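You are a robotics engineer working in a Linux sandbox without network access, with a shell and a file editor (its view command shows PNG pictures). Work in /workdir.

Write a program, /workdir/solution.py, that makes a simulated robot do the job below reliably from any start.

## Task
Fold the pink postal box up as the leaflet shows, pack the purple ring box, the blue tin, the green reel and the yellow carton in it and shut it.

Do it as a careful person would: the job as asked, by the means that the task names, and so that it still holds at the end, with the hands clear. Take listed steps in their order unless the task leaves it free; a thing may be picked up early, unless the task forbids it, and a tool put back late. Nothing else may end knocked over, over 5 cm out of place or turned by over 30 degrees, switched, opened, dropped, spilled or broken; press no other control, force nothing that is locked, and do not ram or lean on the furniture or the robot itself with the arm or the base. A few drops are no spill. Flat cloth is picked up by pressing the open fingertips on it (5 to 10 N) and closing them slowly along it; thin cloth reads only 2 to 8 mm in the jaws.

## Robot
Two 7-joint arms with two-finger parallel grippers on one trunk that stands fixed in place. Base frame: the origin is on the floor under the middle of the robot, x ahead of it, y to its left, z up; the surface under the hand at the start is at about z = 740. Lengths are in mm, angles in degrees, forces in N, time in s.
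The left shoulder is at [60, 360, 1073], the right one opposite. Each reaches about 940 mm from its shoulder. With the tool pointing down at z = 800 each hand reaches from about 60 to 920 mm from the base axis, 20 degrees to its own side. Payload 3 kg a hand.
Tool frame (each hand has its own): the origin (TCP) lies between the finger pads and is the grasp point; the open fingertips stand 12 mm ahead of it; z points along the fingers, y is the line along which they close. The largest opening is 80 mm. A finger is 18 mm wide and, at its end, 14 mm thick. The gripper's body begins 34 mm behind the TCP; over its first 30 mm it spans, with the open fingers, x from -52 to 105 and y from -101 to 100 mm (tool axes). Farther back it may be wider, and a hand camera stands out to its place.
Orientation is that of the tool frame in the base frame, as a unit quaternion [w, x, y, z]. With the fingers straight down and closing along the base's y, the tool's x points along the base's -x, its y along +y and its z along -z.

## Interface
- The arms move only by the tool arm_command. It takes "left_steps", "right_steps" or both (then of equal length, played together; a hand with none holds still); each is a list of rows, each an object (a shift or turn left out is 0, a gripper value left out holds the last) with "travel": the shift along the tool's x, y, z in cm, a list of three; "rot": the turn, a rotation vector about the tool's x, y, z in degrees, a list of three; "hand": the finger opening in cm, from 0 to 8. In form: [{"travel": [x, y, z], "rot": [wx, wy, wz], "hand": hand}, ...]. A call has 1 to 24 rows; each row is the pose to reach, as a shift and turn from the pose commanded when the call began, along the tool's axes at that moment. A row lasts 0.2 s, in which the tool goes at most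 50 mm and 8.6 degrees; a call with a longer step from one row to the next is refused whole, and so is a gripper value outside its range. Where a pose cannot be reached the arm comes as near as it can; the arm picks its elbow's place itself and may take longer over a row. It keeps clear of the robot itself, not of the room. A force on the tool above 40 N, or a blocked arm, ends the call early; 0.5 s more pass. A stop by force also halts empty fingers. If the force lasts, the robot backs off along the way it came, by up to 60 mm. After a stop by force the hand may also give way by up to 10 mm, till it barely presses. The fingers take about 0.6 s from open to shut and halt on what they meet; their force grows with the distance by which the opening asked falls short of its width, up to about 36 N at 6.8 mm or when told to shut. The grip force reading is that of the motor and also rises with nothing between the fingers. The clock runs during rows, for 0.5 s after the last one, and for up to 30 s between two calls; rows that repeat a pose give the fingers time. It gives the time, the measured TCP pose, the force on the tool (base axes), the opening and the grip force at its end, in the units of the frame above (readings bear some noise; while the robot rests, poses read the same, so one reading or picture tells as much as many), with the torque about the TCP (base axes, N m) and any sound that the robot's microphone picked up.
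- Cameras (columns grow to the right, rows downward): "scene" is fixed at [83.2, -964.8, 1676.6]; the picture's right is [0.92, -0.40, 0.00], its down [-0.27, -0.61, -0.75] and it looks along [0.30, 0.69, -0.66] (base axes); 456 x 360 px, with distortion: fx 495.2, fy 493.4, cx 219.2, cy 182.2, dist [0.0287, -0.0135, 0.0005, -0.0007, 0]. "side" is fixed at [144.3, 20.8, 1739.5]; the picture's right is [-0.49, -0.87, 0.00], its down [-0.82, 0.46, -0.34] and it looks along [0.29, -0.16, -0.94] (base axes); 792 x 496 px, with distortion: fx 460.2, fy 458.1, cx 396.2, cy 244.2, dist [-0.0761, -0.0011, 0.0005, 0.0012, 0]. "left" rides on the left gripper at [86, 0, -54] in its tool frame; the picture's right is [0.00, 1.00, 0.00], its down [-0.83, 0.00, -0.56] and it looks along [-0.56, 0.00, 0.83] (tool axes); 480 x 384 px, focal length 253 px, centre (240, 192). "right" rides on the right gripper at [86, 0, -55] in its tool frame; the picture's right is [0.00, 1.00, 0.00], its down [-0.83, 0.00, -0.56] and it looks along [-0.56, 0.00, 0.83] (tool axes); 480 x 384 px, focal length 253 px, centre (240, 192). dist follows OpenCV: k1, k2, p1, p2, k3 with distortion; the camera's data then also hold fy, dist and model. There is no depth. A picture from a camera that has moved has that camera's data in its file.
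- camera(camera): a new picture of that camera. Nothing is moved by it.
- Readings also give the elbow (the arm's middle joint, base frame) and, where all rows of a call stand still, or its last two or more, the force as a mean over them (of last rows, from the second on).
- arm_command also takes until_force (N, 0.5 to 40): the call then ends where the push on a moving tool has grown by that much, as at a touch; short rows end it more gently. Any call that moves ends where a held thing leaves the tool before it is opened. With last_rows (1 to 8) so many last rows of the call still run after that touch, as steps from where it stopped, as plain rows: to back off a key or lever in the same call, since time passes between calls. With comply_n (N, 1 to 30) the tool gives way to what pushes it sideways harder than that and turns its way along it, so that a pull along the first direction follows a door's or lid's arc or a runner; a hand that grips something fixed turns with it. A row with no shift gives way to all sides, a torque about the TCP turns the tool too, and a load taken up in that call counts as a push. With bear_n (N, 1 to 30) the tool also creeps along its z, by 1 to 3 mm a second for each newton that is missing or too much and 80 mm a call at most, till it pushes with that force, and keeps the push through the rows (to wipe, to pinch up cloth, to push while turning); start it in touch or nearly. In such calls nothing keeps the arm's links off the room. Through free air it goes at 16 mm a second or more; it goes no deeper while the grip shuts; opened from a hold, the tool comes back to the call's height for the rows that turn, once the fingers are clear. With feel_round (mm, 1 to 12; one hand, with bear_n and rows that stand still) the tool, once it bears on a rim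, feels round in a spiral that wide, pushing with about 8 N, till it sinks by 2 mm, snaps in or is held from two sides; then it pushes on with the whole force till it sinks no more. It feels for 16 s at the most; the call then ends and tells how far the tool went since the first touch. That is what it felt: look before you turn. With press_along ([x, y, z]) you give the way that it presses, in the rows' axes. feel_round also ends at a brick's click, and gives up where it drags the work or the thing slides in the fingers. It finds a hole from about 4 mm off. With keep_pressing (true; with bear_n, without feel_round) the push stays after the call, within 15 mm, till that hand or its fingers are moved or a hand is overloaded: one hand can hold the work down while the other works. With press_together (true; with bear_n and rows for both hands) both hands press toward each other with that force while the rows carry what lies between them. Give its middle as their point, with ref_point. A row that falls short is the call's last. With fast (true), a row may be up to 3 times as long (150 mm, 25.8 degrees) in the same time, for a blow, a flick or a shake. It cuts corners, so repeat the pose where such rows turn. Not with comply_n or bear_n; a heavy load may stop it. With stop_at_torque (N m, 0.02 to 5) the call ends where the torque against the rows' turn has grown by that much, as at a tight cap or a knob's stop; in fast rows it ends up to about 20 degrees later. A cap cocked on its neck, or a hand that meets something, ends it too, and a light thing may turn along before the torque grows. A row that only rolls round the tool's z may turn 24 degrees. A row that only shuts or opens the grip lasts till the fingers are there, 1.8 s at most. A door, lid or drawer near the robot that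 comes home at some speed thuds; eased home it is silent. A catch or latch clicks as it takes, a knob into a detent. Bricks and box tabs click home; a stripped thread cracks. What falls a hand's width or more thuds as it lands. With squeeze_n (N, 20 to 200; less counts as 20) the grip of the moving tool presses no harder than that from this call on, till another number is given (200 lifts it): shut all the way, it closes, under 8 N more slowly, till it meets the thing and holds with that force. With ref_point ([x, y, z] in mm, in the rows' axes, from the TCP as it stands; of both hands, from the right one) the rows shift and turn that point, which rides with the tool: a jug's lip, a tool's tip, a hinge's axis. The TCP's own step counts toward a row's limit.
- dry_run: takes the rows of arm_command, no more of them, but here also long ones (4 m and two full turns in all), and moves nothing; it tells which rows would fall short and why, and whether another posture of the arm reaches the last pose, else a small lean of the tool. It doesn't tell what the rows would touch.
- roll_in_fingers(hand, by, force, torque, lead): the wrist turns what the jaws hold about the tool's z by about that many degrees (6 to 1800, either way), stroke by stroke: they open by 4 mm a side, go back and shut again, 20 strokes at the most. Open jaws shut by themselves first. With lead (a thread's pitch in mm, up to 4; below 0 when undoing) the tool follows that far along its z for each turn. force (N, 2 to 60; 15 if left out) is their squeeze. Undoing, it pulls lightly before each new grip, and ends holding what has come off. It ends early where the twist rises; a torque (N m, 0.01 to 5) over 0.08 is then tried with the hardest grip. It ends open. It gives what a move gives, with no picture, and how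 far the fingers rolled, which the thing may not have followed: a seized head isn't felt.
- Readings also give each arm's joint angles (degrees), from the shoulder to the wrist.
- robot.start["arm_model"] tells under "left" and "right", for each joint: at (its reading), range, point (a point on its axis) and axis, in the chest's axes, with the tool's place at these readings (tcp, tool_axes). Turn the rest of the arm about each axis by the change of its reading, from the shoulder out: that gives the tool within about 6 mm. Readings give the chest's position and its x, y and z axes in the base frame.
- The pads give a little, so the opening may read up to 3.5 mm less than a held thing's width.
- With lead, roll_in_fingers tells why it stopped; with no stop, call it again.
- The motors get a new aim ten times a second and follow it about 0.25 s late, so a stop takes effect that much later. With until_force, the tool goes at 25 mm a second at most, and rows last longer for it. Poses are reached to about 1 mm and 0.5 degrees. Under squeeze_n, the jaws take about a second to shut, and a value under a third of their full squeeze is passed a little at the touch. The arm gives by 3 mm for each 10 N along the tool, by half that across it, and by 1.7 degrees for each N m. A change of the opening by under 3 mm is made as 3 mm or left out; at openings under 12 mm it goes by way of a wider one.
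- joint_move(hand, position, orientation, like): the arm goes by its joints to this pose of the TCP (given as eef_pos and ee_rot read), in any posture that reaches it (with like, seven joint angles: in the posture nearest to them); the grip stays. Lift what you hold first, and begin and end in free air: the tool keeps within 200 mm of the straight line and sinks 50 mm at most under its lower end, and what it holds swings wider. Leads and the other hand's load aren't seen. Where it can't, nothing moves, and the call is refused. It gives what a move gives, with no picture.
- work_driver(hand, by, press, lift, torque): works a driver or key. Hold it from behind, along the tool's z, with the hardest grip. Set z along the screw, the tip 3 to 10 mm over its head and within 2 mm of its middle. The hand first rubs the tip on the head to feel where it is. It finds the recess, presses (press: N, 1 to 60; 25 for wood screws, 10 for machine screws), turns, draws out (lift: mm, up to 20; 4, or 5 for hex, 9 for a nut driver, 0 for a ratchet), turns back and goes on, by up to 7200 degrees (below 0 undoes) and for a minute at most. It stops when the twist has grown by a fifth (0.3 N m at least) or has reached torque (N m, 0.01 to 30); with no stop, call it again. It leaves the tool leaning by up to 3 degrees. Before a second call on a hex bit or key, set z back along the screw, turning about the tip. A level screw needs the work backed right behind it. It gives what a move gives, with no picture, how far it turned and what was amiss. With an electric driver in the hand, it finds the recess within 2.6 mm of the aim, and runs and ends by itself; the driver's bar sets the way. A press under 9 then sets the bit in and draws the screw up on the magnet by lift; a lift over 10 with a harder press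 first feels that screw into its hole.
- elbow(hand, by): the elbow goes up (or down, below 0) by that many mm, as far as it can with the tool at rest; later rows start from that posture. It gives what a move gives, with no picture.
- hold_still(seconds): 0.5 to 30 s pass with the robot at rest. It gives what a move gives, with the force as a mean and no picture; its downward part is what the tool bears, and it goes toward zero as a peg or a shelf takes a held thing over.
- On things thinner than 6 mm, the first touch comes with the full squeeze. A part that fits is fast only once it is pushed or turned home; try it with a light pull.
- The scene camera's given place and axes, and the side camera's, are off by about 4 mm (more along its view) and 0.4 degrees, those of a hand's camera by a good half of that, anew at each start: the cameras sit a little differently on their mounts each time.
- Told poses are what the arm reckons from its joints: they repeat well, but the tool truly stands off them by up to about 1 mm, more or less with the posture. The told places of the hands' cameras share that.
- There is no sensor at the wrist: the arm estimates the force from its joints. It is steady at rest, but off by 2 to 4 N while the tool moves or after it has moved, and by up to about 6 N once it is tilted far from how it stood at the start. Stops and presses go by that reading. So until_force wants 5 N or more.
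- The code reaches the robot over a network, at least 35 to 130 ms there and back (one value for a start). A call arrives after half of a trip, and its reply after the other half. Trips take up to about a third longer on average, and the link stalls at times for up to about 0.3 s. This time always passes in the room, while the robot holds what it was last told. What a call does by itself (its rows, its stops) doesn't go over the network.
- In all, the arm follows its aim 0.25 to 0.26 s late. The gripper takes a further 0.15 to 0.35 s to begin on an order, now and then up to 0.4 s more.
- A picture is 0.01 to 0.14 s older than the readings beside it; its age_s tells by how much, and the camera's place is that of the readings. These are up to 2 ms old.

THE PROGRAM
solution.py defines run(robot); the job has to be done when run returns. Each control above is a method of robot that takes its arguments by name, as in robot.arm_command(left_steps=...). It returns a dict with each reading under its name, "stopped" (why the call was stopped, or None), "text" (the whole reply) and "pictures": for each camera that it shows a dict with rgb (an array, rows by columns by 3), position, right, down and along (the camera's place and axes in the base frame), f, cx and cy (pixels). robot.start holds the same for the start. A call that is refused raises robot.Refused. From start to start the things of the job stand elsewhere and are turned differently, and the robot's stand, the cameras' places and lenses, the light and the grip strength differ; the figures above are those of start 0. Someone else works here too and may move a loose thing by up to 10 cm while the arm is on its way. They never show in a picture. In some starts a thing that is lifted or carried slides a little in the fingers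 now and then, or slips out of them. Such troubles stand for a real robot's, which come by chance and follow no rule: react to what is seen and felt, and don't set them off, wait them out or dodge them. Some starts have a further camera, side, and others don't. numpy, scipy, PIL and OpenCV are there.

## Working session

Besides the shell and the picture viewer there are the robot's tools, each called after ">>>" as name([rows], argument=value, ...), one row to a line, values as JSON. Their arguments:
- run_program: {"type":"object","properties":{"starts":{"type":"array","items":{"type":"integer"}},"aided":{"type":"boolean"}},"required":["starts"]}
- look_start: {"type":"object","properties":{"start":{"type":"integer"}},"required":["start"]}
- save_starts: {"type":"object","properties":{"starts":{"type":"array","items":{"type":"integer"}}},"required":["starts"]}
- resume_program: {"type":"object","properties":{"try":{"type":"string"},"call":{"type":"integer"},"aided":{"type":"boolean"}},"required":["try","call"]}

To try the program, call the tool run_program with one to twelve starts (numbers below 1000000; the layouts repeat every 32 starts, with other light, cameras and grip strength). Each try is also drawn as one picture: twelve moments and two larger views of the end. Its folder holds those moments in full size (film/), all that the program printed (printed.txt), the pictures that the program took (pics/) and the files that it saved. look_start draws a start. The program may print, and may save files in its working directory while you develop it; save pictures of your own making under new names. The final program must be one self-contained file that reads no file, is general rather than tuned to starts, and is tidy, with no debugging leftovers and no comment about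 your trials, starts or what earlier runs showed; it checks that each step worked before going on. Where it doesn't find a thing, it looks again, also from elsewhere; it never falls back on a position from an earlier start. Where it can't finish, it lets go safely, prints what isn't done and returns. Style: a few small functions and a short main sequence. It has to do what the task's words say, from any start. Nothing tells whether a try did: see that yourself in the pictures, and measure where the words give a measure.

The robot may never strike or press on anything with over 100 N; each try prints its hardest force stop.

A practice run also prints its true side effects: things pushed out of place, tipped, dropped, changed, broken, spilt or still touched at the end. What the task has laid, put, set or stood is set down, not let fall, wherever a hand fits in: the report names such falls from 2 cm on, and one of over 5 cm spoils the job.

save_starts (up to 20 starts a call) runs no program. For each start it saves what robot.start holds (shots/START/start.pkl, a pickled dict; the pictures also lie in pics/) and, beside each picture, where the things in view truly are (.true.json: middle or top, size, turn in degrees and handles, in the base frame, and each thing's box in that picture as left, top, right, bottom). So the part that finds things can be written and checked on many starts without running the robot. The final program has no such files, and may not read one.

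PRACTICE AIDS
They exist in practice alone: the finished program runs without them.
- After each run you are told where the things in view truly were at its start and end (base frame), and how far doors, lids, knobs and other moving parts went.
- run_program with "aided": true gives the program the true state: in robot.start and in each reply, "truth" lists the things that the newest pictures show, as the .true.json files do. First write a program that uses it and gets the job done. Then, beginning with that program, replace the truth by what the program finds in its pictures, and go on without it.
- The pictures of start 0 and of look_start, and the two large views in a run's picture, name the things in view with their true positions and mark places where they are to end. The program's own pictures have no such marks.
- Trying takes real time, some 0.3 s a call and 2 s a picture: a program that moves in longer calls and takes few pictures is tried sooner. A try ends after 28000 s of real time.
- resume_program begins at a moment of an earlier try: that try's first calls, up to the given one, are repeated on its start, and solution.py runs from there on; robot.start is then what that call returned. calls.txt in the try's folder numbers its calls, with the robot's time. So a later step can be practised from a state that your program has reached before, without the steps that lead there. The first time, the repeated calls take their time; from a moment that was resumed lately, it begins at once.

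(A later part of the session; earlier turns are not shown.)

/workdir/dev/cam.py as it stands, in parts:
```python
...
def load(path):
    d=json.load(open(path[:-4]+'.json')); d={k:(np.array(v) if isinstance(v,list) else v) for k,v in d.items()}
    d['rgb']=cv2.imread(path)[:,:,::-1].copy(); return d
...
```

>>> run_program(starts=[0,13,21,27], aided=true)

```text
start 0: the program ran to its end; ended at 174 s after 84 calls; force stops 2, the hardest at 40 N; side effects: postal is still touched; postal left side is still touched; picture: runs/080_start0/film.png
truly, at the start (base frame, mm): pink postal box middle [536.0, 4.0, 741.0], turned 148.0 degrees; purple ring box middle [364.0, 81.0, 755.0], turned -113.0 degrees; pink postal box inside top [536.0, 2.0, 743.0], turned 148.0 degrees; blue tin middle [540.0, 237.0, 751.0], turned 20.0 degrees; green reel middle [667.0, -336.0, 750.0], turned 29.0 degrees; yellow carton middle [492.0, -375.0, 751.0], turned 89.0 degrees; pink postal box inner wall middle [608.0, 121.0, 741.0], turned to 0.0 degrees (shut 90.0, open 0.0); pink postal box wall top middle [596.0, 100.0, 741.0], turned to -0.0 degrees (shut 90.0, open 0.0); pink postal box front wall middle [583.0, 79.0, 741.0], turned to -0.0 degrees (shut 90.0, open 0.0); pink postal box right front ear middle [483.0, 143.0, 741.0], turned to -0.0 degrees (shut 90.0, open 0.0); pink postal box left front ear middle [684.0, 19.0, 741.0], turned to -0.0 degrees (shut 90.0, open 0.0); pink postal box left lid wing middle [537.0, -201.0, 741.0], turned to 0.0 degrees (shut 90.0, open 0.0); pink postal box right side middle [436.0, 66.0, 741.0], turned to 0.0 degrees (shut 90.0, open 0.0); pink postal box lid flap middle [406.0, -209.0, 741.0], turned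 to 0.0 degrees (shut 90.0, open 0.0); pink postal box lid middle [447.0, -142.0, 741.0], turned to -0.0 degrees (shut 90.0, open 0.0); pink postal box left side middle [637.0, -58.0, 741.0], turned to 0.0 degrees (shut 90.0, open 0.0)
truly, at the end (base frame, mm): pink postal box middle [472.0, -38.0, 741.0], turned -92.0 degrees; purple ring box middle [371.0, 285.0, 755.0], turned -90.0 degrees; pink postal box inside top [474.0, -38.0, 743.0], turned -92.0 degrees; blue tin middle [571.0, 285.0, 751.0], turned 30.0 degrees; green reel middle [667.0, -336.0, 750.0], turned 29.0 degrees; yellow carton middle [492.0, -375.0, 751.0], turned 89.0 degrees; pink postal box left side middle [476.0, 79.0, 747.0], turned to 14.1 degrees (shut 90.0, open 0.0); pink postal box right side middle [469.0, -156.0, 741.0], turned to 0.0 degrees (shut 90.0, open 0.0); pink postal box left back ear middle [563.0, 77.0, 747.0], turned to 0.0 degrees (shut 90.0, open 0.0); pink postal box back wall middle [561.0, -40.0, 741.0], turned to 0.0 degrees (shut 90.0, open 0.0); pink postal box front wall middle [384.0, -35.0, 742.0], turned to 0.0 degrees (shut 90.0, open 0.0); pink postal box left front ear middle [385.0, 82.0, 747.0], turned to 0.0 degrees (shut 90.0, open 0.0); pink postal box wall top middle [359.0, -35.0, 742.0], turned to 0.1 degrees (shut 90.0, open 0.0); pink postal box right back ear middle [557.0, -158.0, 742.0], turned to 0.0 degrees (shut 90.0, open 0.0); pink postal box right front ear middle [379.0, -153.0, 742.0], turned to 0.0 degrees (shut 90.0, open 0.0); pink postal box inner wall middle [335.0, -34.0, 742.0], turned to 0.0 degrees (shut 90.0, open 0.0)
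truly, parts that move: pink postal box inner wall turns from 90 (shut) to 0 (open) degrees: 0 at the start, 0 to 0 on the way, 0 at the end; pink postal box wall top turns from 90 (shut) to 0 (open) degrees: -0 at the start, -0 to 0.1 on the way, 0.1 at the end; pink postal box front wall turns from 90 (shut) to 0 (open) degrees: -0 at the start, -0 to -0 on the way, 0 at the end; pink postal box right front ear turns from 90 (shut) to 0 (open) degrees: -0 at the start, -0 to -0 on the way, 0 at the end; pink postal box left front ear turns from 90 (shut) to 0 (open) degrees: -0 at the start, -0 to -0 on the way, 0 at the end; pink postal box left lid wing turns from 90 (shut) to 0 (open) degrees: 0 at the start, 0 to 0.1 on the way, 0.1 at the end; pink postal box right side turns from 90 (shut) to 0 (open) degrees: 0 at the start, 0 to 0 on the way, 0 at the end; pink postal box lid flap turns from 90 (shut) to 0 (open) degrees: 0 at the start, 0 to 0 on the way, 0 at the end
#11 start 536 4 149 0 
#38 parked 536 4 149 0 
 #42 stopped in row 13 (right hand): the force on the tool passed its limit at 40 N (the readings are from after the stop); the commanded pose is now the m
slide trouble
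#45 slid 517 10 155 0 
#53 slid 469 1 -151 0 
 #59 stopped in row 24 (right hand): the force on the tool passed its limit at 40 N (the readings are from after the stop); the commanded pose is now the m
slide trouble
#66 slid 450 -14 -120 0 
 #76 elbows 335.9 -453.0
#78 slid 472 -38 -92 0 
 #79 elbows 335.9 -453.0
 #83 left hand out of reach, approached as far as the arm can: row 17 (row 17: the arm would meet the other arm; short by 4.0 mm and 4.0 degrees)
TROUBLE a pose is out of reach [('whole', 560), ('lift_side', 228), ('lift_edge', 221), ('move', 131)]

start 13: the program ran to its end; ended at 395 s after 163 calls; force stops 1, the hardest at 40 N; side effects: postal left side is still touched; picture: runs/080_start13/film.png
truly, at the start (base frame, mm): pink postal box middle [707.0, -173.0, 741.0], turned 49.0 degrees; purple ring box middle [695.0, 125.0, 755.0], turned 155.0 degrees; pink postal box inside top [705.0, -172.0, 743.0], turned 49.0 degrees; blue tin middle [719.0, 204.0, 751.0], turned 45.0 degrees; green reel middle [628.0, -411.0, 750.0], turned 49.0 degrees; yellow carton middle [539.0, -349.0, 751.0], turned 173.0 degrees; pink postal box lid flap middle [517.0, -10.0, 741.0], turned to 0.0 degrees (shut 90.0, open 0.0); pink postal box left back ear middle [563.0, -205.0, 741.0], turned to 0.0 degrees (shut 90.0, open 0.0); pink postal box right lid wing middle [645.0, 22.0, 741.0], turned to 0.0 degrees (shut 90.0, open 0.0); pink postal box left lid wing middle [504.0, -141.0, 741.0], turned to 0.0 degrees (shut 90.0, open 0.0); pink postal box lid middle [577.0, -61.0, 741.0], turned to -0.0 degrees (shut 90.0, open 0.0); pink postal box left side middle [629.0, -263.0, 741.0], turned to 0.0 degrees (shut 90.0, open 0.0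); pink postal box right back ear middle [717.0, -27.0, 741.0], turned to 0.0 degrees (shut 90.0, open 0.0); pink postal box back wall middle [640.0, -115.0, 741.0], turned to -0.0 degrees (shut 90.0, open 0.0); pink postal box left front ear middle [698.0, -321.0, 741.0], turned to -0.0 degrees (shut 90.0, open 0.0); pink postal box right side middle [784.0, -84.0, 741.0], turned to 0.0 degrees (shut 90.0, open 0.0)
truly, at the end (base frame, mm): pink postal box middle [625.0, -30.0, 742.0], turned -87.0 degrees; purple ring box middle [620.0, 285.0, 755.0], turned 90.0 degrees; pink postal box inside top [626.0, -30.0, 744.0], turned -87.0 degrees; blue tin middle [721.0, 345.0, 751.0], turned 60.0 degrees; green reel middle [628.0, -411.0, 750.0], turned 49.0 degrees; yellow carton middle [539.0, -349.0, 751.0], turned 173.0 degrees; pink postal box left side middle [620.0, 70.0, 764.0], turned to 79.3 degrees (shut 90.0, open 0.0); pink postal box right back ear middle [717.0, -135.0, 759.0], turned to -0.8 degrees (shut 90.0, open 0.0); pink postal box left back ear middle [686.0, 49.0, 767.0], turned to 86.7 degrees (shut 90.0, open 0.0); pink postal box left front ear middle [557.0, 41.0, 769.0], turned to 86.6 degrees (shut 90.0, open 0.0); pink postal box right lid wing middle [803.0, -130.0, 742.0], turned to 0.3 degrees (shut 90.0, open 0.0); pink postal box right side middle [630.0, -139.0, 760.0], turned to 55.0 degrees (shut 90.0, open 0.0); pink postal box front wall middle [536.0, -34.0, 743.0], turned to 0.0 degrees (shut 90.0, open 0.0); pink postal box back wall middle [713.0, -26.0, 741.0], turned to 0.7 degrees (shut 90.0, open 0.0); pink postal box lid middle [796.0, -22.0, 742.0], turned to 0.0 degrees (shut 90.0, open 0.0); pink postal box wall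 top middle [512.0, -35.0, 744.0], turned to 0.1 degrees (shut 90.0, open 0.0)
truly, parts that move: pink postal box lid flap turns from 90 (shut) to 0 (open) degrees: 0 at the start, 0 to 0 on the way, 0 at the end; pink postal box left back ear turns from 90 (shut) to 0 (open) degrees: 0 at the start, 0 to 149.8 on the way, 86.7 at the end; pink postal box right lid wing turns from 90 (shut) to 0 (open) degrees: 0 at the start, 0 to 0.3 on the way, 0.3 at the end; pink postal box left lid wing turns from 90 (shut) to 0 (open) degrees: 0 at the start, 0 to 0.2 on the way, 0.2 at the end; pink postal box lid turns from 90 (shut) to 0 (open) degrees: -0 at the start, -0 to -0 on the way, 0 at the end; pink postal box left side turns from 90 (shut) to 0 (open) degrees: 0 at the start, 0 to 131.5 on the way, 79.3 at the end; pink postal box right back ear turns from 90 (shut) to 0 (open) degrees: 0 at the start, -0.8 to 0 on the way, -0.8 at the end; pink postal box back wall turns from 90 (shut) to 0 (open) degrees: -0 at the start, -0.1 to 0.7 on the way, 0.7 at the end
#11 start 707 -173 49 0 
#41 parked 707 -173 49 0 
#48 slid 691 -93 49 0 
#60 slid 596 -72 -24 0 
#74 slid 595 -49 -78 0 
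#85 slid 620 -42 -89 0 
 #93 elbows 424.1 -222.0
 #94 elbows 446.9 -222.0
 #95 elbows 446.0 -239.9
 #96 elbows 451.0 -260.1
#100 lift side 621 -43 -89 0 ls23
#115 lift side 622 -42 -89 0 rs24
#125 side 623 -42 -89 0 ls78
#135 side 624 -42 -89 0 rs80
#153 ears 623 -39 -89 0 lbe87 lfe87 ls73 rs78
 #162 stopped in row 19 (right hand): the force on the tool passed its limit at 40 N (the readings are from after the stop); the commanded pose is now the m
TROUBLE stopped in row 19 (right hand): the force on the tool passed its limit at 40 N (the readings are from after the stop); the commanded pose is now the measured one [('whole', 564), ('fold_ears', 283), ('move', 129)]

start 21: the program ran to its end; ended at 981 s after 439 calls; force stops 1, the hardest at 40 N; side effects: none; picture: runs/080_start21/film.png
truly, at the start (base frame, mm): pink postal box middle [452.0, -53.0, 741.0], turned -123.0 degrees; purple ring box middle [601.0, 225.0, 755.0], turned -172.0 degrees; pink postal box inside top [453.0, -54.0, 743.0], turned -123.0 degrees; blue tin middle [713.0, 70.0, 751.0], turned 21.0 degrees; green reel middle [375.0, -304.0, 750.0], turned 24.0 degrees; yellow carton middle [499.0, -426.0, 751.0], turned -107.0 degrees; pink postal box right back ear middle [462.0, -200.0, 741.0], turned to 0.0 degrees (shut 90.0, open 0.0); pink postal box right lid wing middle [539.0, -238.0, 741.0], turned to 0.0 degrees (shut 90.0, open 0.0); pink postal box right side middle [388.0, -152.0, 741.0], turned to 0.0 degrees (shut 90.0, open 0.0); pink postal box left front ear middle [440.0, 95.0, 741.0], turned to -0.0 degrees (shut 90.0, open 0.0); pink postal box lid middle [596.0, -146.0, 741.0], turned to -0.0 degrees (shut 90.0, open 0.0); pink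 postal box back wall middle [526.0, -101.0, 741.0], turned to -0.0 degrees (shut 90.0, open 0.0); pink postal box left side middle [516.0, 46.0, 741.0], turned to 0.0 degrees (shut 90.0, open 0.0); pink postal box lid flap middle [662.0, -189.0, 741.0], turned to 0.0 degrees (shut 90.0, open 0.0); pink postal box left back ear middle [590.0, -2.0, 741.0], turned to 0.0 degrees (shut 90.0, open 0.0); pink postal box right front ear middle [312.0, -103.0, 741.0], turned to -0.0 degrees (shut 90.0, open 0.0)
truly, at the end (base frame, mm): pink postal box middle [498.0, -38.0, 741.0], turned 0.0 degrees; purple ring box middle [463.0, -61.0, 758.0], turned -89.0 degrees; pink postal box inside top [498.0, -36.0, 743.0], turned 0.0 degrees; blue tin middle [461.0, -14.0, 754.0], turned 136.0 degrees; green reel middle [536.0, -15.0, 753.0], turned 90.0 degrees; yellow carton middle [534.0, -61.0, 754.0], turned 0.0 degrees; pink postal box wall top middle [499.0, -102.0, 785.0], turned to 84.8 degrees (shut 90.0, open 0.0); pink postal box left front ear middle [429.0, -102.0, 763.0], turned to 89.5 degrees (shut 90.0, open 0.0); pink postal box left back ear middle [426.0, 25.0, 763.0], turned to 89.3 degrees (shut 90.0, open 0.0); pink postal box back wall middle [498.0, 30.0, 763.0], turned to 87.2 degrees (shut 90.0, open 0.0); pink postal box front wall middle [499.0, -105.0, 763.0], turned to 89.3 degrees (shut 90.0, open 0.0); pink postal box inner wall middle [499.0, -98.0, 764.0], turned to 94.2 degrees (shut 90.0, open 0.0); pink postal box lid flap middle [498.0, -93.0, 764.0], turned to 85.3 degrees (shut 90.0, open 0.0); pink postal box lid middle [498.0, -31.0, 783.0], turned to 94.2 degrees (shut 90.0, open 0.0); pink postal box left lid wing middle [407.0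, -34.0, 767.0], turned to 93.9 degrees (shut 90.0, open 0.0); pink postal box right front ear middle [568.0, -101.0, 763.0], turned to 89.5 degrees (shut 90.0, open 0.0)
truly, parts that move: pink postal box right back ear turns from 90 (shut) to 0 (open) degrees: 0 at the start, 0 to 152.9 on the way, 89.4 at the end; pink postal box right lid wing turns from 90 (shut) to 0 (open) degrees: 0 at the start, 0 to 167.5 on the way, 93.5 at the end; pink postal box right side turns from 90 (shut) to 0 (open) degrees: 0 at the start, 0 to 132.6 on the way, 89.4 at the end; pink postal box left front ear turns from 90 (shut) to 0 (open) degrees: -0 at the start, -0 to 154.7 on the way, 89.5 at the end; pink postal box lid turns from 90 (shut) to 0 (open) degrees: -0 at the start, -0.1 to 94.2 on the way, 94.2 at the end; pink postal box back wall turns from 90 (shut) to 0 (open) degrees: -0 at the start, -0.5 to 90.6 on the way, 87.2 at the end; pink postal box left side turns from 90 (shut) to 0 (open) degrees: 0 at the start, 0 to 133.4 on the way, 89.6 at the end; pink postal box lid flap turns from 90 (shut) to 0 (open) degrees: 0 at the start, 0 to 119.8 on the way, 85.3 at the end
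#11 start 452 -53 -123 0 
#50 parked 452 -53 -123 0 
 #53 stopped in row 4 (right hand): the force on the tool passed its limit at 40 N (the readings are from after the stop); the commanded pose is now the me
slide trouble
#56 slid 457 -41 -93 0 
#65 slid 474 -41 -90 0 
#80 lift side 475 -42 -90 0 ls24
#93 lift side 475 -41 -90 0 rs24
#107 side 476 -42 -90 0 ls79
#121 side 476 -41 -90 0 rs78
#140 ears 476 -41 -90 0 lbe90 lfe90 ls74
#160 ears 477 -42 -90 0 ls78 rbe89 rfe89 rs73
#165 square 477 -41 -90 0 rs79
 #183 heard: click, click
tabs True
#192 front 479 -43 -91 0 fw89 iw94 ls90 rs89 wt85
#211 back 424 -40 -89 36 bw36
#226 lift flap 422 -39 -90 36 lf23
#239 flap 422 -39 -90 36 lf66
#254 lift wing 422 -39 -90 36 llw17
#267 lift wing 423 -39 -90 36 rlw22
#282 wing 423 -39 -90 36 llw95
#297 wing 423 -39 -90 36 rlw94
 #313 elbows 424.1 -306.0
#315 stood 424 -39 -89 0 
 #316 elbows 424.1 -306.0
 #317 elbows 424.1 -328.9
 #318 elbows 424.1 -334.0
 #319 elbows 424.1 -334.0
#339 ring box 424 -39 -89 0 
#363 tin 424 -39 -90 0 
#389 reel 424 -39 -89 0 
#411 carton 424 -39 -89 0 
#423 turned 500 -38 0 0 
#439 shut 498 -38 0 0 bw87 lf85 lid94
[('ring box', [-36.0, -23.0]), ('tin', [-37.0, 24.0]), ('reel', [38.0, 23.0]), ('carton', [35.0, -23.0])]

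start 27: the program ran to its end; ended at 862 s after 368 calls; force stops 1, the hardest at 45 N; side effects: postal inner is still touched; postal lid is still touched; picture: runs/080_start27/film.png
truly, at the start (base frame, mm): pink postal box middle [584.0, 134.0, 741.0], turned -101.0 degrees; purple ring box middle [779.0, 333.0, 755.0], turned -43.0 degrees; pink postal box inside top [586.0, 134.0, 743.0], turned -101.0 degrees; blue tin middle [560.0, 361.0, 751.0], turned 158.0 degrees; green reel middle [574.0, -98.0, 750.0], turned 113.0 degrees; yellow carton middle [801.0, -105.0, 751.0], turned 117.0 degrees; pink postal box left front ear middle [518.0, 267.0, 741.0], turned to -0.0 degrees (shut 90.0, open 0.0); pink postal box left side middle [606.0, 250.0, 741.0], turned to 0.0 degrees (shut 90.0, open 0.0); pink postal box right back ear middle [648.0, 2.0, 741.0], turned to 0.0 degrees (shut 90.0, open 0.0); pink postal box front wall middle [497.0, 151.0, 741.0], turned to -0.0 degrees (shut 90.0, open 0.0); pink postal box wall top middle [473.0, 156.0, 741.0], turned to -0.0 degrees (shut 90.0, open 0.0); pink postal box inner wall middle [449.0, 160.0, 741.0], turned to 0.0 degrees (shut 90.0, open 0.0); pink postal box right lid wing middle [734.0, -5.0, 741.0], turned to 0.0 degrees (shut 90.0, open 0.0); pink postal box right side middle [562.0, 18.0, 741.0], turned to 0.0 degrees (shut 90.0, open 0.0); pink postal box left back ear middle [692.0, 233.0, 741.0], turned to 0.0 degrees (shut 90.0, open 0.0); pink postal box right front ear middle [473.0, 35.0, 741.0], turned to -0.0 degrees (shut 90.0, open 0.0)
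truly, at the end (base frame, mm): pink postal box middle [522.0, -17.0, 754.0], turned -2.0 degrees; purple ring box middle [488.0, -44.0, 765.0], turned 89.0 degrees; pink postal box inside top [522.0, -15.0, 756.0], turned -2.0 degrees; blue tin middle [487.0, 0.0, 771.0], turned -107.0 degrees; green reel middle [560.0, -1.0, 770.0], turned 177.0 degrees; yellow carton middle [557.0, -45.0, 762.0], turned 177.0 degrees; pink postal box wall top middle [518.0, -120.0, 767.0], turned to 41.1 degrees (shut 90.0, open 0.0); pink postal box inner wall middle [519.0, -105.0, 784.0], turned to 67.3 degrees (shut 90.0, open 0.0); pink postal box front wall middle [519.0, -101.0, 753.0], turned to 42.1 degrees (shut 90.0, open 0.0); pink postal box right front ear middle [596.0, -88.0, 769.0], turned to 87.8 degrees (shut 90.0, open 0.0); pink postal box right lid wing middle [621.0, -35.0, 837.0], turned to 60.8 degrees (shut 90.0, open 0.0); pink postal box right back ear middle [614.0, 16.0, 786.0], turned to 151.2 degrees (shut 90.0, open 0.0); pink postal box lid middle [522.0, -20.0, 845.0], turned to 17.6 degrees (shut 90.0, open 0.0); pink postal box back wall middle [524.0, 37.0, 786.0], turned to 109.6 degrees (shut 90.0, open 0.0); pink postal box right side middle [624.0, -25.0, 775.0], turned to 74.8 degrees (shut 90.0, open 0.0); pink postal box lid flap middle [520.0, -82.0, 880.0], turned to 62.8 degrees (shut 90.0, open 0.0)
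truly, parts that move: pink postal box left front ear turns from 90 (shut) to 0 (open) degrees: -0 at the start, -0 to 153 on the way, 88.6 at the end; pink postal box left side turns from 90 (shut) to 0 (open) degrees: 0 at the start, 0 to 131.1 on the way, 77.9 at the end; pink postal box right back ear turns from 90 (shut) to 0 (open) degrees: 0 at the start, 0 to 152.5 on the way, 151.2 at the end; pink postal box front wall turns from 90 (shut) to 0 (open) degrees: -0 at the start, -0 to 91.7 on the way, 42.1 at the end; pink postal box wall top turns from 90 (shut) to 0 (open) degrees: -0 at the start, -0 to 69 on the way, 41.1 at the end; pink postal box inner wall turns from 90 (shut) to 0 (open) degrees: 0 at the start, 0 to 113 on the way, 67.3 at the end; pink postal box right lid wing turns from 90 (shut) to 0 (open) degrees: 0 at the start, 0 to 166.3 on the way, 60.8 at the end; pink postal box right side turns from 90 (shut) to 0 (open) degrees: 0 at the start, 0 to 132.3 on the way, 74.8 at the end
#11 start 584 134 -101 0 
#39 parked 584 134 -101 0 
#45 slid 553 3 -103 0 
#50 slid 572 -37 -91 0 
#59 lift side 573 -38 -91 0 ls23
#72 lift side 574 -38 -91 0 rs22
#82 side 574 -38 -91 0 ls78
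#92 side 575 -38 -91 0 rs78
#109 ears 575 -38 -91 0 lbe88 lfe89 ls73
#127 ears 575 -39 -91 0 ls78 rbe88 rfe88 rs73
#132 square 575 -38 -91 0 rs79
 #141 stopped in row 23 (right hand): the held thing left the tool; the commanded pose is now the measured one
tabs False
#163 front 573 -39 -91 0 fw52 iw67 wt39
#178 back 506 -43 -89 35 bw35
#191 lift flap 502 -38 -91 34 lf13
#206 flap 502 -37 -92 34 lf62
#224 lift wing 504 -37 -92 34 llw16
#235 lift wing 505 -35 -93 34 rlw17
#248 wing 505 -35 -93 34 llw92
#259 wing 506 -36 -92 34 rlw94
#273 stood 507 -37 -92 0 
#297 ring box 507 -37 -92 0 
#317 tin 507 -37 -92 0 
#335 reel 507 -37 -92 0 
#351 carton 507 -37 -92 0 
#361 turned 516 -41 0 0 
 #367 stopped in row 7 (left hand): the force on the tool passed its limit at 45 N (the readings are from after the stop); the commanded pose is now the mea
TROUBLE stopped in row 7 (left hand): the force on the tool passed its limit at 45 N (the readings are from after the stop); the commanded pose is now the measured one [('whole', 584), ('shut_lid', 423), ('move', 129)]
```

```bash
cd /workdir
python - <<'E'
import pickle,numpy as np
for s,rng in ((0,range(66,84)),(13,range(84,101)),(13,range(150,163))):
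    J=pickle.load(open(f'runs/080_start{s}/joints.pkl','rb'))
    print('start',s)
    for j in J:
        if j[0] in rng: print(j[0],j[1][:6],np.round(j[2]).astype(int),np.round(j[3]).astype(int),np.round(j[4]).astype(int),'|',np.round(j[5]).astype(int),np.round(j[6]).astype(int),np.round(j[7]).astype(int))
E
```

```text
start 0
67 arm_co [478 106 992] [100 -14 -69 138 -15  46 -28] [ 144  395 1387] | [ 478 -185  992] [-35 -20  57 144  27  48 -68] [  46 -265 1385]
68 elbow [478 106 992] [ 89 -10 -58 138  -8  44 -33] [ 130  372 1392] | [ 477 -185  992] [-35 -20  57 144  27  48 -68] [  46 -265 1385]
69 arm_co [478 106 992] [ 89 -10 -58 138  -8  44 -33] [ 130  372 1392] | [ 477 -185  992] [-35 -20  57 144  27  48 -68] [  46 -265 1385]
70 elbow [478 106 992] [ 89 -10 -58 138  -8  44 -33] [ 130  372 1392] | [ 477 -185  992] [-26 -16  48 144  21  46 -63] [  55 -289 1392]
71 arm_co [585  45 772] [ 34  38  -3 111   4  30  13] [ 279  218 1269] | [ 468 -159  772] [-105  -32  140  140   56   25    2] [ 168 -159 1307]
72 arm_co [564  78 755] [ 32  37  -2 119   4  25  42] [ 278  228 1277] | [ 563 -157  756] [-119  -41  145  123   48   30  -26] [ 228 -157 1266]
73 arm_co [564  78 764] [ 32  36  -3 119   4  26  42] [ 274  230 1283] | [ 563 -157  764] [-118  -40  144  123   48   31  -25] [ 224 -158 1271]
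74 arm_co [563  78 937] [ 33  15  -4 120   2  45  43] [ 197  277 1358] | [ 563 -157  937] [-100  -18  121  127   22   45   -8] [ 154 -235 1360]
75 elbow [563  78 937] [ 33  15  -4 120   2  45  43] [ 197  277 1358] | [ 563 -157  937] [-108  -15  130  128   17   44   -5] [ 162 -254 1365]
76 arm_co [478 105 992] [ 37  -5  -6 138   2  44 -41] [ 107  336 1395] | [ 478 -185  992] [-97  23 118 144 -23  47 -31] [ 122 -453 1380]
79 arm_co [478 106 992] [ 37  -5  -6 138   2  44 -41] [ 107  336 1395] | [ 478 -185  992] [-97  23 118 144 -23  47 -31] [ 122 -453 1380]
80 elbow [478 106 992] [ 37  -5  -6 138   2  44 -41] [ 107  336 1395] | [ 478 -185  992] [-126   13  147  145   -6   44  -44] [  94 -389 1397]
81 arm_co [477 121 843] [ 32  14  -2 140  -5  28  33] [ 193  280 1360] | [471 -72 843] [-106  -20  143  138   58   28 -101] [ 153 -211 1348]
82 arm_co [478 121 753] [ 34  28  -4 137  -3  16  32] [ 247  240 1313] | [472 -71 757] [-102  -38  141  131   83   33 -118] [ 162 -130 1281]
83 arm_co [476 111 765] [ 42  28 -10 134  -8  24  40] [ 230  223 1316] | [472 -72 757] [-102  -38  141  131   83   33 -118] [ 162 -130 1281]
start 13
86 arm_co [628 106 992] [ -7  19  33 110  -9  52 -40] [ 231  337 1350] | [ 628 -186  992] [ 37  12 -21 116  10  50 -60] [ 192 -298 1365]
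87 elbow [628 106 992] [ -7  19  33 110  -9  52 -40] [ 231  337 1350] | [ 628 -186  992] [ 37  12 -21 116  10  50 -60] [ 192 -298 1365]
88 arm_co [628 106 992] [ -7  19  33 110  -9  52 -40] [ 231  337 1350] | [ 628 -186  992] [ 37  12 -21 116  10  50 -60] [ 192 -298 1365]
89 elbow [628 106 992] [ -7  19  33 110  -9  52 -40] [ 231  337 1350] | [ 628 -186  992] [ 37  12 -21 116  10  50 -60] [ 192 -298 1365]
90 arm_co [616 117 843] [  8  30  17 113 -17  40  37] [ 283  306 1305] | [621 -76 845] [ 34  31 -10 112  34  35 -92] [ 259 -240 1302]
91 arm_co [616 118 753] [ 10  42  14 110 -23  32  41] [ 323  296 1255] | [622 -76 757] [ 32  42  -6 109  39  28 -98] [ 295 -222 1253]
92 arm_co [617  99 779] [  4  46  27 100 -44  56  59] [ 334  302 1240] | [623 -77 757] [ 32  42  -6 108  39  28 -98] [ 296 -222 1252]
93 arm_co [617 102 768] [-25  61  55 105 -66  56  65] [ 360  424 1184] | [623 -77 757] [ 32  42  -6 108  39  28 -98] [ 296 -222 1252]
94 arm_co [615 121 834] [-32  55  62 109 -62  59  62] [ 337  447 1222] | [623 -77 757] [ 32  42  -6 108  39  28 -98] [ 296 -222 1252]
95 arm_co [617 121 833] [-32  55  62 109 -62  59  62] [ 338  446 1221] | [621 -76 843] [ 34  31  -9 113  33  35 -92] [ 260 -240 1302]
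96 arm_co [616 121 938] [-38  48  72 109 -53  67  58] [ 306  451 1267] | [621 -76 937] [ 38  21 -14 113  28  44 -86] [ 222 -260 1338]
97 elbow [616 121 937] [  8  20  17 113 -11  50  32] [ 238  311 1342] | [621 -76 937] [ 38  21 -14 113  28  44 -86] [ 222 -260 1338]
98 arm_co [610 105 992] [ -2  15  27 114  -5  50 -42] [ 213  326 1360] | [ 610 -187  992] [ 36   9 -20 120   9  49 -59] [ 180 -307 1372]
start 13
150 arm_co [613 105 992] [ 20  14   4 113   4  51 -63] [ 205  300 1359] | [ 614 -186  992] [ 19  10  -2 119   4  50 -65] [ 188 -320 1371]
151 arm_co [613 105 992] [ 22  14   2 113   3  50 -48] [ 202  299 1361] | [ 614 -186  992] [ 19   9  -2 119   4  49 -56] [ 187 -320 1371]
154 arm_co [613 105 992] [ 22  14   2 113   3  50 -48] [ 203  299 1360] | [ 527 -163  829] [  18   18    5  137   34   23 -100] [ 227 -300 1347]
155 arm_co [620  78 830] [  12   32   14  114    8   29 -162] [ 288  292 1296] | [ 527 -164  829] [  18   18    5  137   34   23 -100] [ 227 -300 1347]
156 arm_co [620  63 772] [  15   41   12  110    7   24 -161] [ 314  275 1260] | [ 527 -164  828] [  18   18    5  137   34   23 -100] [ 227 -300 1347]
157 arm_co [620  63 773] [  15   41   12  110    7   24 -162] [ 314  276 1260] | [ 527 -164  828] [  18   18    5  137   34   23 -100] [ 227 -300 1347]
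158 arm_co [621  63 773] [  15   41   12  111    7   24 -161] [ 314  275 1260] | [ 553 -100  769] [ 50  35 -20 123  27  26 -41] [ 238 -189 1287]
159 arm_co [621  63 773] [  15   41   12  111    7   24 -161] [ 314  275 1260] | [ 582 -113  767] [ 38  36 -12 119  16  27 -77] [ 268 -219 1282]
160 hold_s [621  63 773] [  15   41   12  111    7   24 -161] [ 314  275 1260] | [ 582 -113  767] [ 38  36 -12 119  16  27 -77] [ 268 -219 1282]
161 arm_co [620  63 773] [  15   41   12  111    7   24 -161] [ 314  275 1260] | [ 539 -148  828] [ 58  24 -30 134  30  22 -19] [ 197 -220 1334]
162 arm_co [621  73 773] [  15   40   11  111    7   25 -160] [ 312  275 1263] | [ 737 -156  776] [  19   51   -5   86   26   45 -106] [ 344 -271 1207]
```

```bash
cd /workdir && cat > dev/jl.py <<'E'
import pickle,numpy as np,sys
J=pickle.load(open(sys.argv[1]+'/joints.pkl','rb')); a,b=int(sys.argv[2]),int(sys.argv[3])
f=lambda v:' '.join('%4d'%round(x) for x in v)
for j in J:
    if a<=j[0]<=b: print('%3d'%j[0],j[1][:3],f(j[2]),':',f(j[3]),':',f(j[4][1:2]),'|',f(j[5]),':',f(j[6]),':',f(j[7][1:2]))
E
python dev/jl.py runs/080_start0 0 68; python - <<'E'
import pickle
s=pickle.load(open('/workdir/shots/0/start.pkl','rb'))
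for h in ('left',):
    m=s['arm_model'][h]; print(m if not isinstance(m,dict) else {k:v for k,v in m.items()})
E
```

```text
  1 arm  524  221 1082 :   12    2    3  112    5   87   13 :  337 |  525 -220 1082 :    6    2    8  112    5   88   14 : -338
  5 arm  546  108 1032 :   24    1    5  125  -12   52 -103 :  317 |  547 -189 1032 :   16   -5    5  132  -11   49 -111 : -338
  6 arm  546  108 1032 :   24    1    5  125  -12   52 -103 :  317 |  547 -189 1032 :   16   -5    5  132  -11   49 -111 : -338
  9 arm  457  105  992 :   25   -8    7  141    5   44  -42 :  336 |  457 -187  992 :   16  -15    7  148    7   44  -52 : -350
 12 arm  457  106  992 :   25   -8    7  141    5   44  -42 :  336 |  480 -350 1002 :    0  -17    1  148    0   49  -29 : -359
 13 arm  364   81  862 :   25    2   17  154   -2   24   21 :  300 |  480 -350 1002 :    0  -17    1  148    0   49  -29 : -359
 15 arm  364   81  797 :   28   15   12  153  -13   14   29 :  272 |  480 -350 1002 :    0  -17    1  148    0   49  -29 : -359
 16 arm  364   81  757 :   32   22    6  150  -18    8   33 :  247 |  480 -350 1002 :    1  -17    1  148    0   49  -29 : -359
 17 arm  364   82  757 :   32   22    6  150  -18    8   33 :  247 |  480 -350 1002 :    1  -17    1  148    0   49  -29 : -359
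 18 arm  370  285  812 :    6    2    7  170   -2    9   14 :  340 |  480 -350 1002 :    1  -17    1  148    0   49  -29 : -359
 19 arm  370  286  777 :   10   12    1  168   -9    1   20 :  333 |  480 -350 1002 :    1  -17    1  148    0   49  -29 : -359
 20 arm  370  285  757 :   13   17   -2  166   -9   -3   20 :  324 |  480 -350 1002 :    1  -17    1  148    0   49  -29 : -359
 21 arm  370  285  757 :   13   17   -2  166   -9   -3   20 :  324 |  480 -350 1002 :    1  -17    1  148    0   49  -29 : -359
 22 arm  370  286  817 :    4    0    9  170    0   10   13 :  341 |  480 -350 1002 :    1  -17    1  148    0   49  -29 : -359
 24 arm  370  286  817 :    4    0    9  170    0   10   14 :  341 |  480 -350 1002 :    1  -17    1  148    0   49  -29 : -359
 25 arm  541  237  862 :    7   13    7  138   -4   30    7 :  332 |  480 -350 1002 :    1  -17    1  148    0   49  -29 : -359
 27 arm  540  238  796 :    8   22    6  137   -6   21    9 :  325 |  480 -350 1002 :    1  -17    1  148    0   49  -29 : -359
 28 arm  540  238  756 :    9   29    4  135   -8   16   10 :  319 |  480 -350 1002 :    1  -17    1  148    0   49  -29 : -359
 29 arm  540  238  756 :    9   29    4  135   -8   16   10 :  319 |  480 -350 1002 :    1  -17    1  148    0   49  -29 : -359
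 30 arm  571  286  811 :    5   22    3  134   -3   24   11 :  339 |  480 -350 1002 :    1  -17    1  148    0   49  -29 : -359
 31 arm  570  286  776 :    5   27    3  132   -4   20   11 :  337 |  480 -350 1002 :    1  -17    1  148    0   49  -29 : -359
 32 arm  570  285  756 :    6   30    2  132   -4   18   12 :  335 |  480 -350 1002 :    1  -17    1  148    0   49  -29 : -359
 33 arm  570  285  756 :    6   30    2  132   -4   18   12 :  335 |  480 -350 1002 :    1  -17    1  148    0   49  -29 : -359
 34 arm  570  286  815 :    5   22    3  134   -3   25   11 :  339 |  480 -350 1002 :    1  -17    1  148    0   49  -29 : -359
 36 arm  459  105  991 :   12   -8   20  141    7   44  -43 :  325 |  458 -187  992 :   16  -15    6  148    6   44  -52 : -351
 39 arm  460  105  991 :   12   -8   20  141    7   44  -43 :  325 |  458 -187  992 :   16  -15    6  148    6   44  -52 : -351
 40 elb  460  105  991 :   12   -8   20  141    7   44  -43 :  325 |  458 -187  992 :   16  -15    6  148    6   44  -52 : -351
 41 arm  608  122  772 :   16   37    7  115   -9   29   -8 :  280 |  407 -209  773 :    4   18   13  156  -30    8   84 : -330
 42 arm  574  134  755 :   18   35    5  122   -8   23   -1 :  277 |  415 -219  755 :    4   22    9  154  -35    6   78 : -332
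 43 arm  477  106  991 :   13   -6   18  138    6   44  -43 :  325 |  477 -186  992 :    7  -12   14  145    8   44  -54 : -338
 46 arm  574  135  772 :   16   33    7  123   -8   25   -5 :  284 |  412 -216  771 :   -2   18   16  155  -35    9   83 : -343
 47 arm  438  141  755 :   33   24   -2  146    4    9   35 :  251 |  554 -228  755 :  -17   35   26  130  -40   24   36 : -394
 48 arm  361   94  763 :   52   20   -6  153   16    7   65 :  220 |  634 -179  763 :  -15   45   32  111  -41   36    9 : -390
 49 arm  360   93  937 :   58  -12  -17  155   -6   37   81 :  366 |  634 -180  936 :  -27   26   47  114  -25   50   -1 : -391
 50 elb  360   94  937 :   58  -12  -17  155   -6   38   81 :  365 |  634 -179  937 :    2   19   17  115   -7   47  -13 : -332
 51 arm  477  105  992 :   69   -7  -38  138   -3   44  -37 :  354 |  478 -186  992 :   -4  -12   26  145   12   44  -57 : -324
 54 arm  477  105  992 :   69   -7  -38  138   -3   44  -37 :  354 |  477 -186  992 :   -4  -12   26  145   12   44  -57 : -324
 55 elb  477  105  992 :   69   -7  -38  138   -3   44  -37 :  354 |  477 -186  992 :   -4  -12   26  145   12   44  -57 : -324
 56 arm  477  105  992 :   69   -7  -38  138   -3   44  -37 :  354 |  477 -186  992 :   -4  -12   26  145   12   44  -57 : -324
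 57 elb  477  105  992 :   69   -7  -38  138   -3   44  -37 :  354 |  477 -186  992 :   -4  -12   26  145   12   44  -57 : -324
 58 arm  529  137  772 :   58   33  -28  130   38   25  -29 :  182 |  462 -214  772 :   -5   22   19  147  -33   14   72 : -351
 59 arm  417  128  755 :   71   28  -28  144   53   16    3 :  169 |  567 -195  754 :  -12   37   26  126  -37   25   36 : -375
 60 arm  418  128  937 :   92  -16  -61  150  -22   40   58 :  404 |  567 -194  937 :  -25   12   43  129  -12   43   18 : -360
 61 elb  418  128  937 :   83  -12  -51  150  -16   38   53 :  384 |  567 -194  937 :  -25   12   43  129  -12   43   18 : -360
 62 arm  417  128  937 :   82  -12  -51  150  -16   39   54 :  386 |  567 -194  937 :  -25   12   43  129  -12   43   18 : -360
 63 elb  417  128  937 :   82  -12  -51  150  -16   39   54 :  386 |  567 -194  937 :  -25   12   43  129  -12   43   18 : -360
 64 arm  478  106  992 :  100  -14  -69  138  -15   46  -28 :  395 |  478 -185  992 :  -35  -20   57  144   27   48  -68 : -265
 67 arm  478  106  992 :  100  -14  -69  138  -15   46  -28 :  395 |  478 -185  992 :  -35  -20   57  144   27   48  -68 : -265
 68 elb  478  106  992 :   89  -10  -58  138   -8   44  -33 :  372 |  477 -185  992 :  -35  -20   57  144   27   48  -68 : -265
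{'at': [13.32, 12.59, 4.42, 117.26, -1.26, 50.19, 18.44], 'range': [[-164.0, 164.0], [-99.0, 99.0], [-164.0, 164.0], [6.0, 174.0], [-164.0, 164.0], [-33.0, 179.0], [-209.0, 119.0]], 'point': [[60.0, 360.0, 0.0], [60.0, 360.0, 0.0], [127.0, 344.1, 308.4], [203.7, 319.4, 290.5], [534.2, 211.1, 108.1], [534.2, 211.1, 108.1], [617.7, 183.3, 1.1]], 'axis': [[0.0, 0.0, -1.0], [0.2304, 0.9731, 0.0], [-0.212, 0.0502, -0.976], [0.303, 0.9528, -0.0168], [-0.7288, 0.2431, 0.6401], [0.3164, 0.9486, 0.0], [-0.0002, 0.0001, 1.0]], 'slides': [False, False, False, False, False, False, False], 'tcp': [617.7, 183.3, -98.9], 'tool_axes': [[-1.0, 0.0001, -0.0002], [0.0001, 1.0, -0.0001], [0.0002, -0.0001, -1.0]]}
```

```bash
cd /workdir && python dev/jl.py runs/080_start27 132 162 | cut -c1-150; sed -n 133,163p runs/080_start27/calls.txt | cut -c1-220
```

```text
133 arm  564  106  993 :   13    7   13  123    2   47  -45 :  315 |  480 -350 1003 :   18  -18  -17  148   -7   49  -23 : -389
134 arm  620   64  831 :   12   41   17   95   -6   59 -151 :  282 |  480 -350 1003 :   18  -18  -17  148   -7   49  -23 : -389
135 arm  604   58  772 :   13   46   17   97   -7   52 -150 :  275 |  480 -350 1003 :   18  -18  -17  148   -7   49  -23 : -389
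136 arm  604   58  772 :   13   46   17   97   -7   52 -150 :  275 |  480 -350 1003 :   18  -18  -17  148   -7   49  -23 : -389
137 arm  604   58  774 :   11   46   19   97   -9   52 -149 :  281 |  480 -350 1003 :   18  -18  -17  148   -7   49  -23 : -389
138 arm  604   58  774 :   11   46   19   97   -9   52 -149 :  281 |  364  -90  773 :   44   18   -2  153    2    9  -48 : -239
139 arm  605   58  774 :   11   46   18   97   -9   52 -148 :  281 |  449  -92  830 :   37   14   -2  143    1   22  -55 : -267
140 arm  605   59  774 :   11   46   18   97   -9   52 -148 :  281 |  514  -93  806 :   35   24   -4  132    3   24  -60 : -248
141 arm  604   57  773 :   11   46   19   97   -9   52 -149 :  281 |  511  -93  765 :   34   30   -3  130    3   19  -61 : -236
142 arm  604   57  773 :   11   46   19   97   -9   52 -149 :  281 |  511  -93  765 :   34   30   -3  130    3   19  -61 : -235
143 arm  604   58  773 :   11   46   19   97   -9   52 -149 :  281 |  511  -93  765 :   34   30   -2  130    3   20  -61 : -236
144 arm  604   57  773 :   11   46   19   97   -9   52 -149 :  281 |  512  -93  765 :   34   30   -3  130    3   20  -61 : -236
145 arm  619   58  832 :   10   42   20   95   -8   59 -149 :  287 |  512  -93  765 :   34   30   -3  130    3   20  -60 : -235
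146 arm  513   37  807 :   24   27   11  129   16   18  -72 :  259 |  512  -93  765 :   34   30   -3  130    3   20  -60 : -235
147 arm  514   36  801 :   20   28   15  129   11   16  -69 :  266 |  512  -92  765 :   34   30   -3  130    3   20  -60 : -235
148 arm  514   36  801 :   20   28   15  129   11   16  -69 :  266 |  512  -93  765 :   34   30   -3  130    3   20  -60 : -235
149 arm  513   37  807 :   19   27   15  130   11   18  -69 :  269 |  511  -92  766 :   34   30   -3  130    3   20  -61 : -236
150 arm  513   37  807 :   19   27   15  130   11   18  -69 :  269 |  511  -92  765 :   34   30   -3  130    3   20  -60 : -235
151 arm  514   37  801 :   20   28   15  129   11   17  -69 :  267 |  511  -92  763 :   34   30   -2  130    3   20  -61 : -235
152 arm  514   37  801 :   20   28   15  129   11   17  -69 :  267 |  512  -93  764 :   34   30   -2  130    3   20  -61 : -236
153 arm  513   37  807 :   19   27   15  130   11   18  -69 :  269 |  511  -92  765 :   34   30   -2  130    3   20  -61 : -236
154 arm  513   37  807 :   19   27   15  130   11   18  -69 :  269 |  511  -93  765 :   34   30   -2  130    3   20  -60 : -236
155 arm  514   37  801 :   19   28   15  129   11   17  -68 :  267 |  511  -93  764 :   33   30   -2  130    3   20  -61 : -236
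156 arm  514   36  801 :   19   28   15  129   11   17  -68 :  267 |  512  -93  764 :   33   30   -2  130    3   20  -61 : -236
157 arm  513   37  807 :   19   27   15  130   11   18  -69 :  269 |  510  -93  766 :   34   30   -3  130    3   20  -60 : -235
158 arm  513   37  807 :   19   27   15  130   11   18  -69 :  269 |  511  -92  765 :   33   30   -2  130    3   20  -61 : -237
159 arm  513   37  824 :   19   25   16  130   11   19  -68 :  274 |  510  -93  765 :   33   30   -2  131    3   20  -61 : -237
160 arm  514   37  823 :   19   25   16  130   11   19  -68 :  274 |  510  -93  822 :   34   22   -3  132    2   26  -60 : -257
161 arm  563  108  994 :   14    6   13  124    2   47  -45 :  315 |  563 -184  993 :   26    2   -7  129    5   46  -55 : -329
133 361.8 s arm_command
134 367.4 s arm_command
135 369.2 s arm_command
136 370.6 s arm_command
137 375.6 s arm_command
138 381.1 s arm_command
139 386.5 s arm_command
140 389.8 s arm_command
141 394.8 s arm_command
142 395.6 s arm_command
143 397.0 s arm_command
144 398.4 s arm_command
145 399.7 s arm_command
146 403.9 s arm_command
147 407.5 s arm_command
148 409.3 s arm_command
149 411.0 s arm_command
150 412.8 s arm_command
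151 416.4 s arm_command
152 418.2 s arm_command
153 419.9 s arm_command
154 421.4 s arm_command
155 425.0 s arm_command
156 427.1 s arm_command
157 428.8 s arm_command
158 430.6 s arm_command
159 432.3 s arm_command
160 434.5 s arm_command
161 437.5 s arm_command
162 437.6 s camera
163 437.6 s camera
```

```bash
cd /workdir && python dev/jl.py runs/080_start21 165 190 | cut -c1-150; ls runs/080_start27/pics | tr '\n' ' '
```

```text
166 arm  466  105  992 :   16   -7   15  140    6   44  -43 :  328 |  466 -187  992 :    2  -14   20  147   11   44  -56 : -331
167 elb  466  105  992 :   16   -7   15  140    6   44  -43 :  328 |  466 -187  992 :    2  -14   20  147   11   44  -56 : -331
168 arm  466  105  992 :   16   -7   15  140    6   44  -43 :  328 |  480 -350 1002 :  -12  -17   13  148    5   49  -32 : -338
169 arm  520   61  830 :   24   28    7  117    6   48 -153 :  261 |  480 -350 1002 :  -12  -17   13  148    5   49  -32 : -338
170 arm  505   55  772 :   25   34    8  118    5   41 -152 :  248 |  480 -350 1002 :  -12  -17   13  148    5   49  -32 : -338
171 arm  505   56  772 :   25   34    8  118    5   41 -152 :  248 |  480 -350 1002 :  -12  -17   13  148    5   49  -32 : -338
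172 arm  505   55  774 :   22   34   10  118    3   41 -151 :  255 |  480 -350 1002 :  -12  -17   13  148    5   49  -32 : -338
173 arm  505   55  774 :   22   34   10  118    3   41 -151 :  254 |  266  -98  772 :   27   15   14  162  -48    5   -2 : -271
174 arm  506   56  773 :   22   34   10  118    3   41 -150 :  255 |  351  -98  828 :    0    8   38  157  -17   17  -36 : -308
175 arm  507   56  773 :   22   34   10  118    3   40 -150 :  255 |  418  -98  804 :    4   18   28  146  -28   19  -34 : -311
176 arm  505   55  773 :   22   34   10  118    3   41 -151 :  255 |  417  -97  769 :   12   24   18  144  -37   14  -26 : -294
177 arm  505   55  773 :   22   34   10  118    3   41 -151 :  255 |  417  -97  769 :   12   24   18  144  -37   14  -26 : -294
178 arm  505   55  773 :   22   34   10  118    3   41 -150 :  255 |  417  -97  769 :   12   24   18  144  -37   14  -26 : -294
179 arm  505   56  773 :   22   34   10  118    3   41 -150 :  255 |  416  -97  769 :   12   24   18  145  -37   14  -26 : -294
180 arm  506   56  773 :   22   34   10  118    3   41 -150 :  255 |  418  -97  769 :   12   24   18  144  -37   14  -26 : -294
181 arm  520   55  830 :   20   28   12  117    3   48 -151 :  267 |  417  -97  769 :   12   24   18  144  -37   14  -26 : -294
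182 arm  414   33  806 :   36   19    8  143   31   11  -76 :  243 |  417  -97  769 :   12   24   18  144  -37   14  -26 : -294
183 arm  415   32  800 :   36   20    9  143   31   10  -76 :  240 |  417  -97  768 :   10   25   20  144  -35   15  -28 : -297
184 arm  416   33  800 :   36   21    9  143   32   10  -77 :  240 |  417  -97  768 :   10   25   20  144  -35   15  -28 : -298
185 arm  415   33  806 :   36   19    9  143   31   11  -76 :  244 |  414  -98  765 :   10   25   19  144  -36   14  -27 : -296
186 arm  415   33  821 :   37   17    7  144   29   13  -74 :  251 |  414  -98  765 :   10   25   19  144  -36   14  -27 : -296
187 arm  415   33  821 :   37   17    7  144   29   13  -74 :  251 |  413  -98  822 :    1   15   32  148  -22   21  -37 : -315
188 arm  415   33  937 :   38   -1    4  145   18   30  -63 :  310 |  414  -98  937 :   -5   -7   42  147    8   38  -59 : -307
189 elb  415   33  937 :   38   -1    4  145   18   30  -63 :  310 |  414  -98  937 :   -5   -7   42  147    8   38  -59 : -307
190 arm  466  105  992 :   30   -7    2  140    4   43  -41 :  336 |  467 -188  992 :   -9  -15   31  146   15   45  -59 : -315
000_left.json 000_left.png 000_right.json 000_right.png 000_scene.json 000_scene.png 000_side.json 000_side.png 002_left.json 002_left.png 003_right.json 003_right.png 004_scene.json 004_scene.png 008_left.json 008_left.png 009_right.json 009_right.png 012_left.json 012_left.png 013_right.json 013_right.png 017_right.json 017_right.png 028_right.json 028_right.png 032_right.json 032_right.png 044_right.json 044_right.png 048_left.json 048_left.png 049_right.json 049_right.png 057_left.json 057_left.png 058_right.json 058_right.png 064_left.json 064_left.png 065_right.json 065_right.png 076_left.json 076_left.png 077_right.json 077_right.png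 092_left.json 092_left.png 093_right.json 093_right.png 104_left.json 104_left.png 105_right.json 105_right.png 116_left.json 116_left.png 117_right.json 117_right.png 137_left.json 137_left.png 138_right.json 138_right.png 158_left.json 158_left.png 159_right.json 159_right.png 164_left.json 164_left.png 165_right.json 165_right.png 198_left.json 198_left.png 199_right.json 199_right.png 214_left.json 214_left.png 215_right.json 215_right.png 228_left.json 228_left.png 229_right.json 229_right.png 244_left.json 244_left.png 245_right.json 245_right.png 264_left.json 264_left.png 265_right.json 265_right.png 276_left.json 276_left.png 277_right.json 277_right.png 289_left.json 289_left.png 290_right.json 290_right.png 301_left.json 301_left.png 302_right.json 302_right.png 316_left.json 316_left.png 317_right.json 317_right.png 322_left.json 322_left.png 337_left.json 337_left.png 341_left.json 341_left.png 342_right.json 342_right.png 347_left.json 347_left.png 358_left.json 358_left.png 362_left.json 362_left.png 363_right.json 363_right.png 368_right.json 368_right.png 379_right.json 379_right.png 381_left.json 381_left.png 382_right.json 382_right.png 385_right.json 385_right.png 395_right.json 395_right.png 397_left.json 397_left.png 398_right.json 398_right.png 408_left.json 408_left.png 409_right.json 409_right.png 416_scene.json 416_scene.png 
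```

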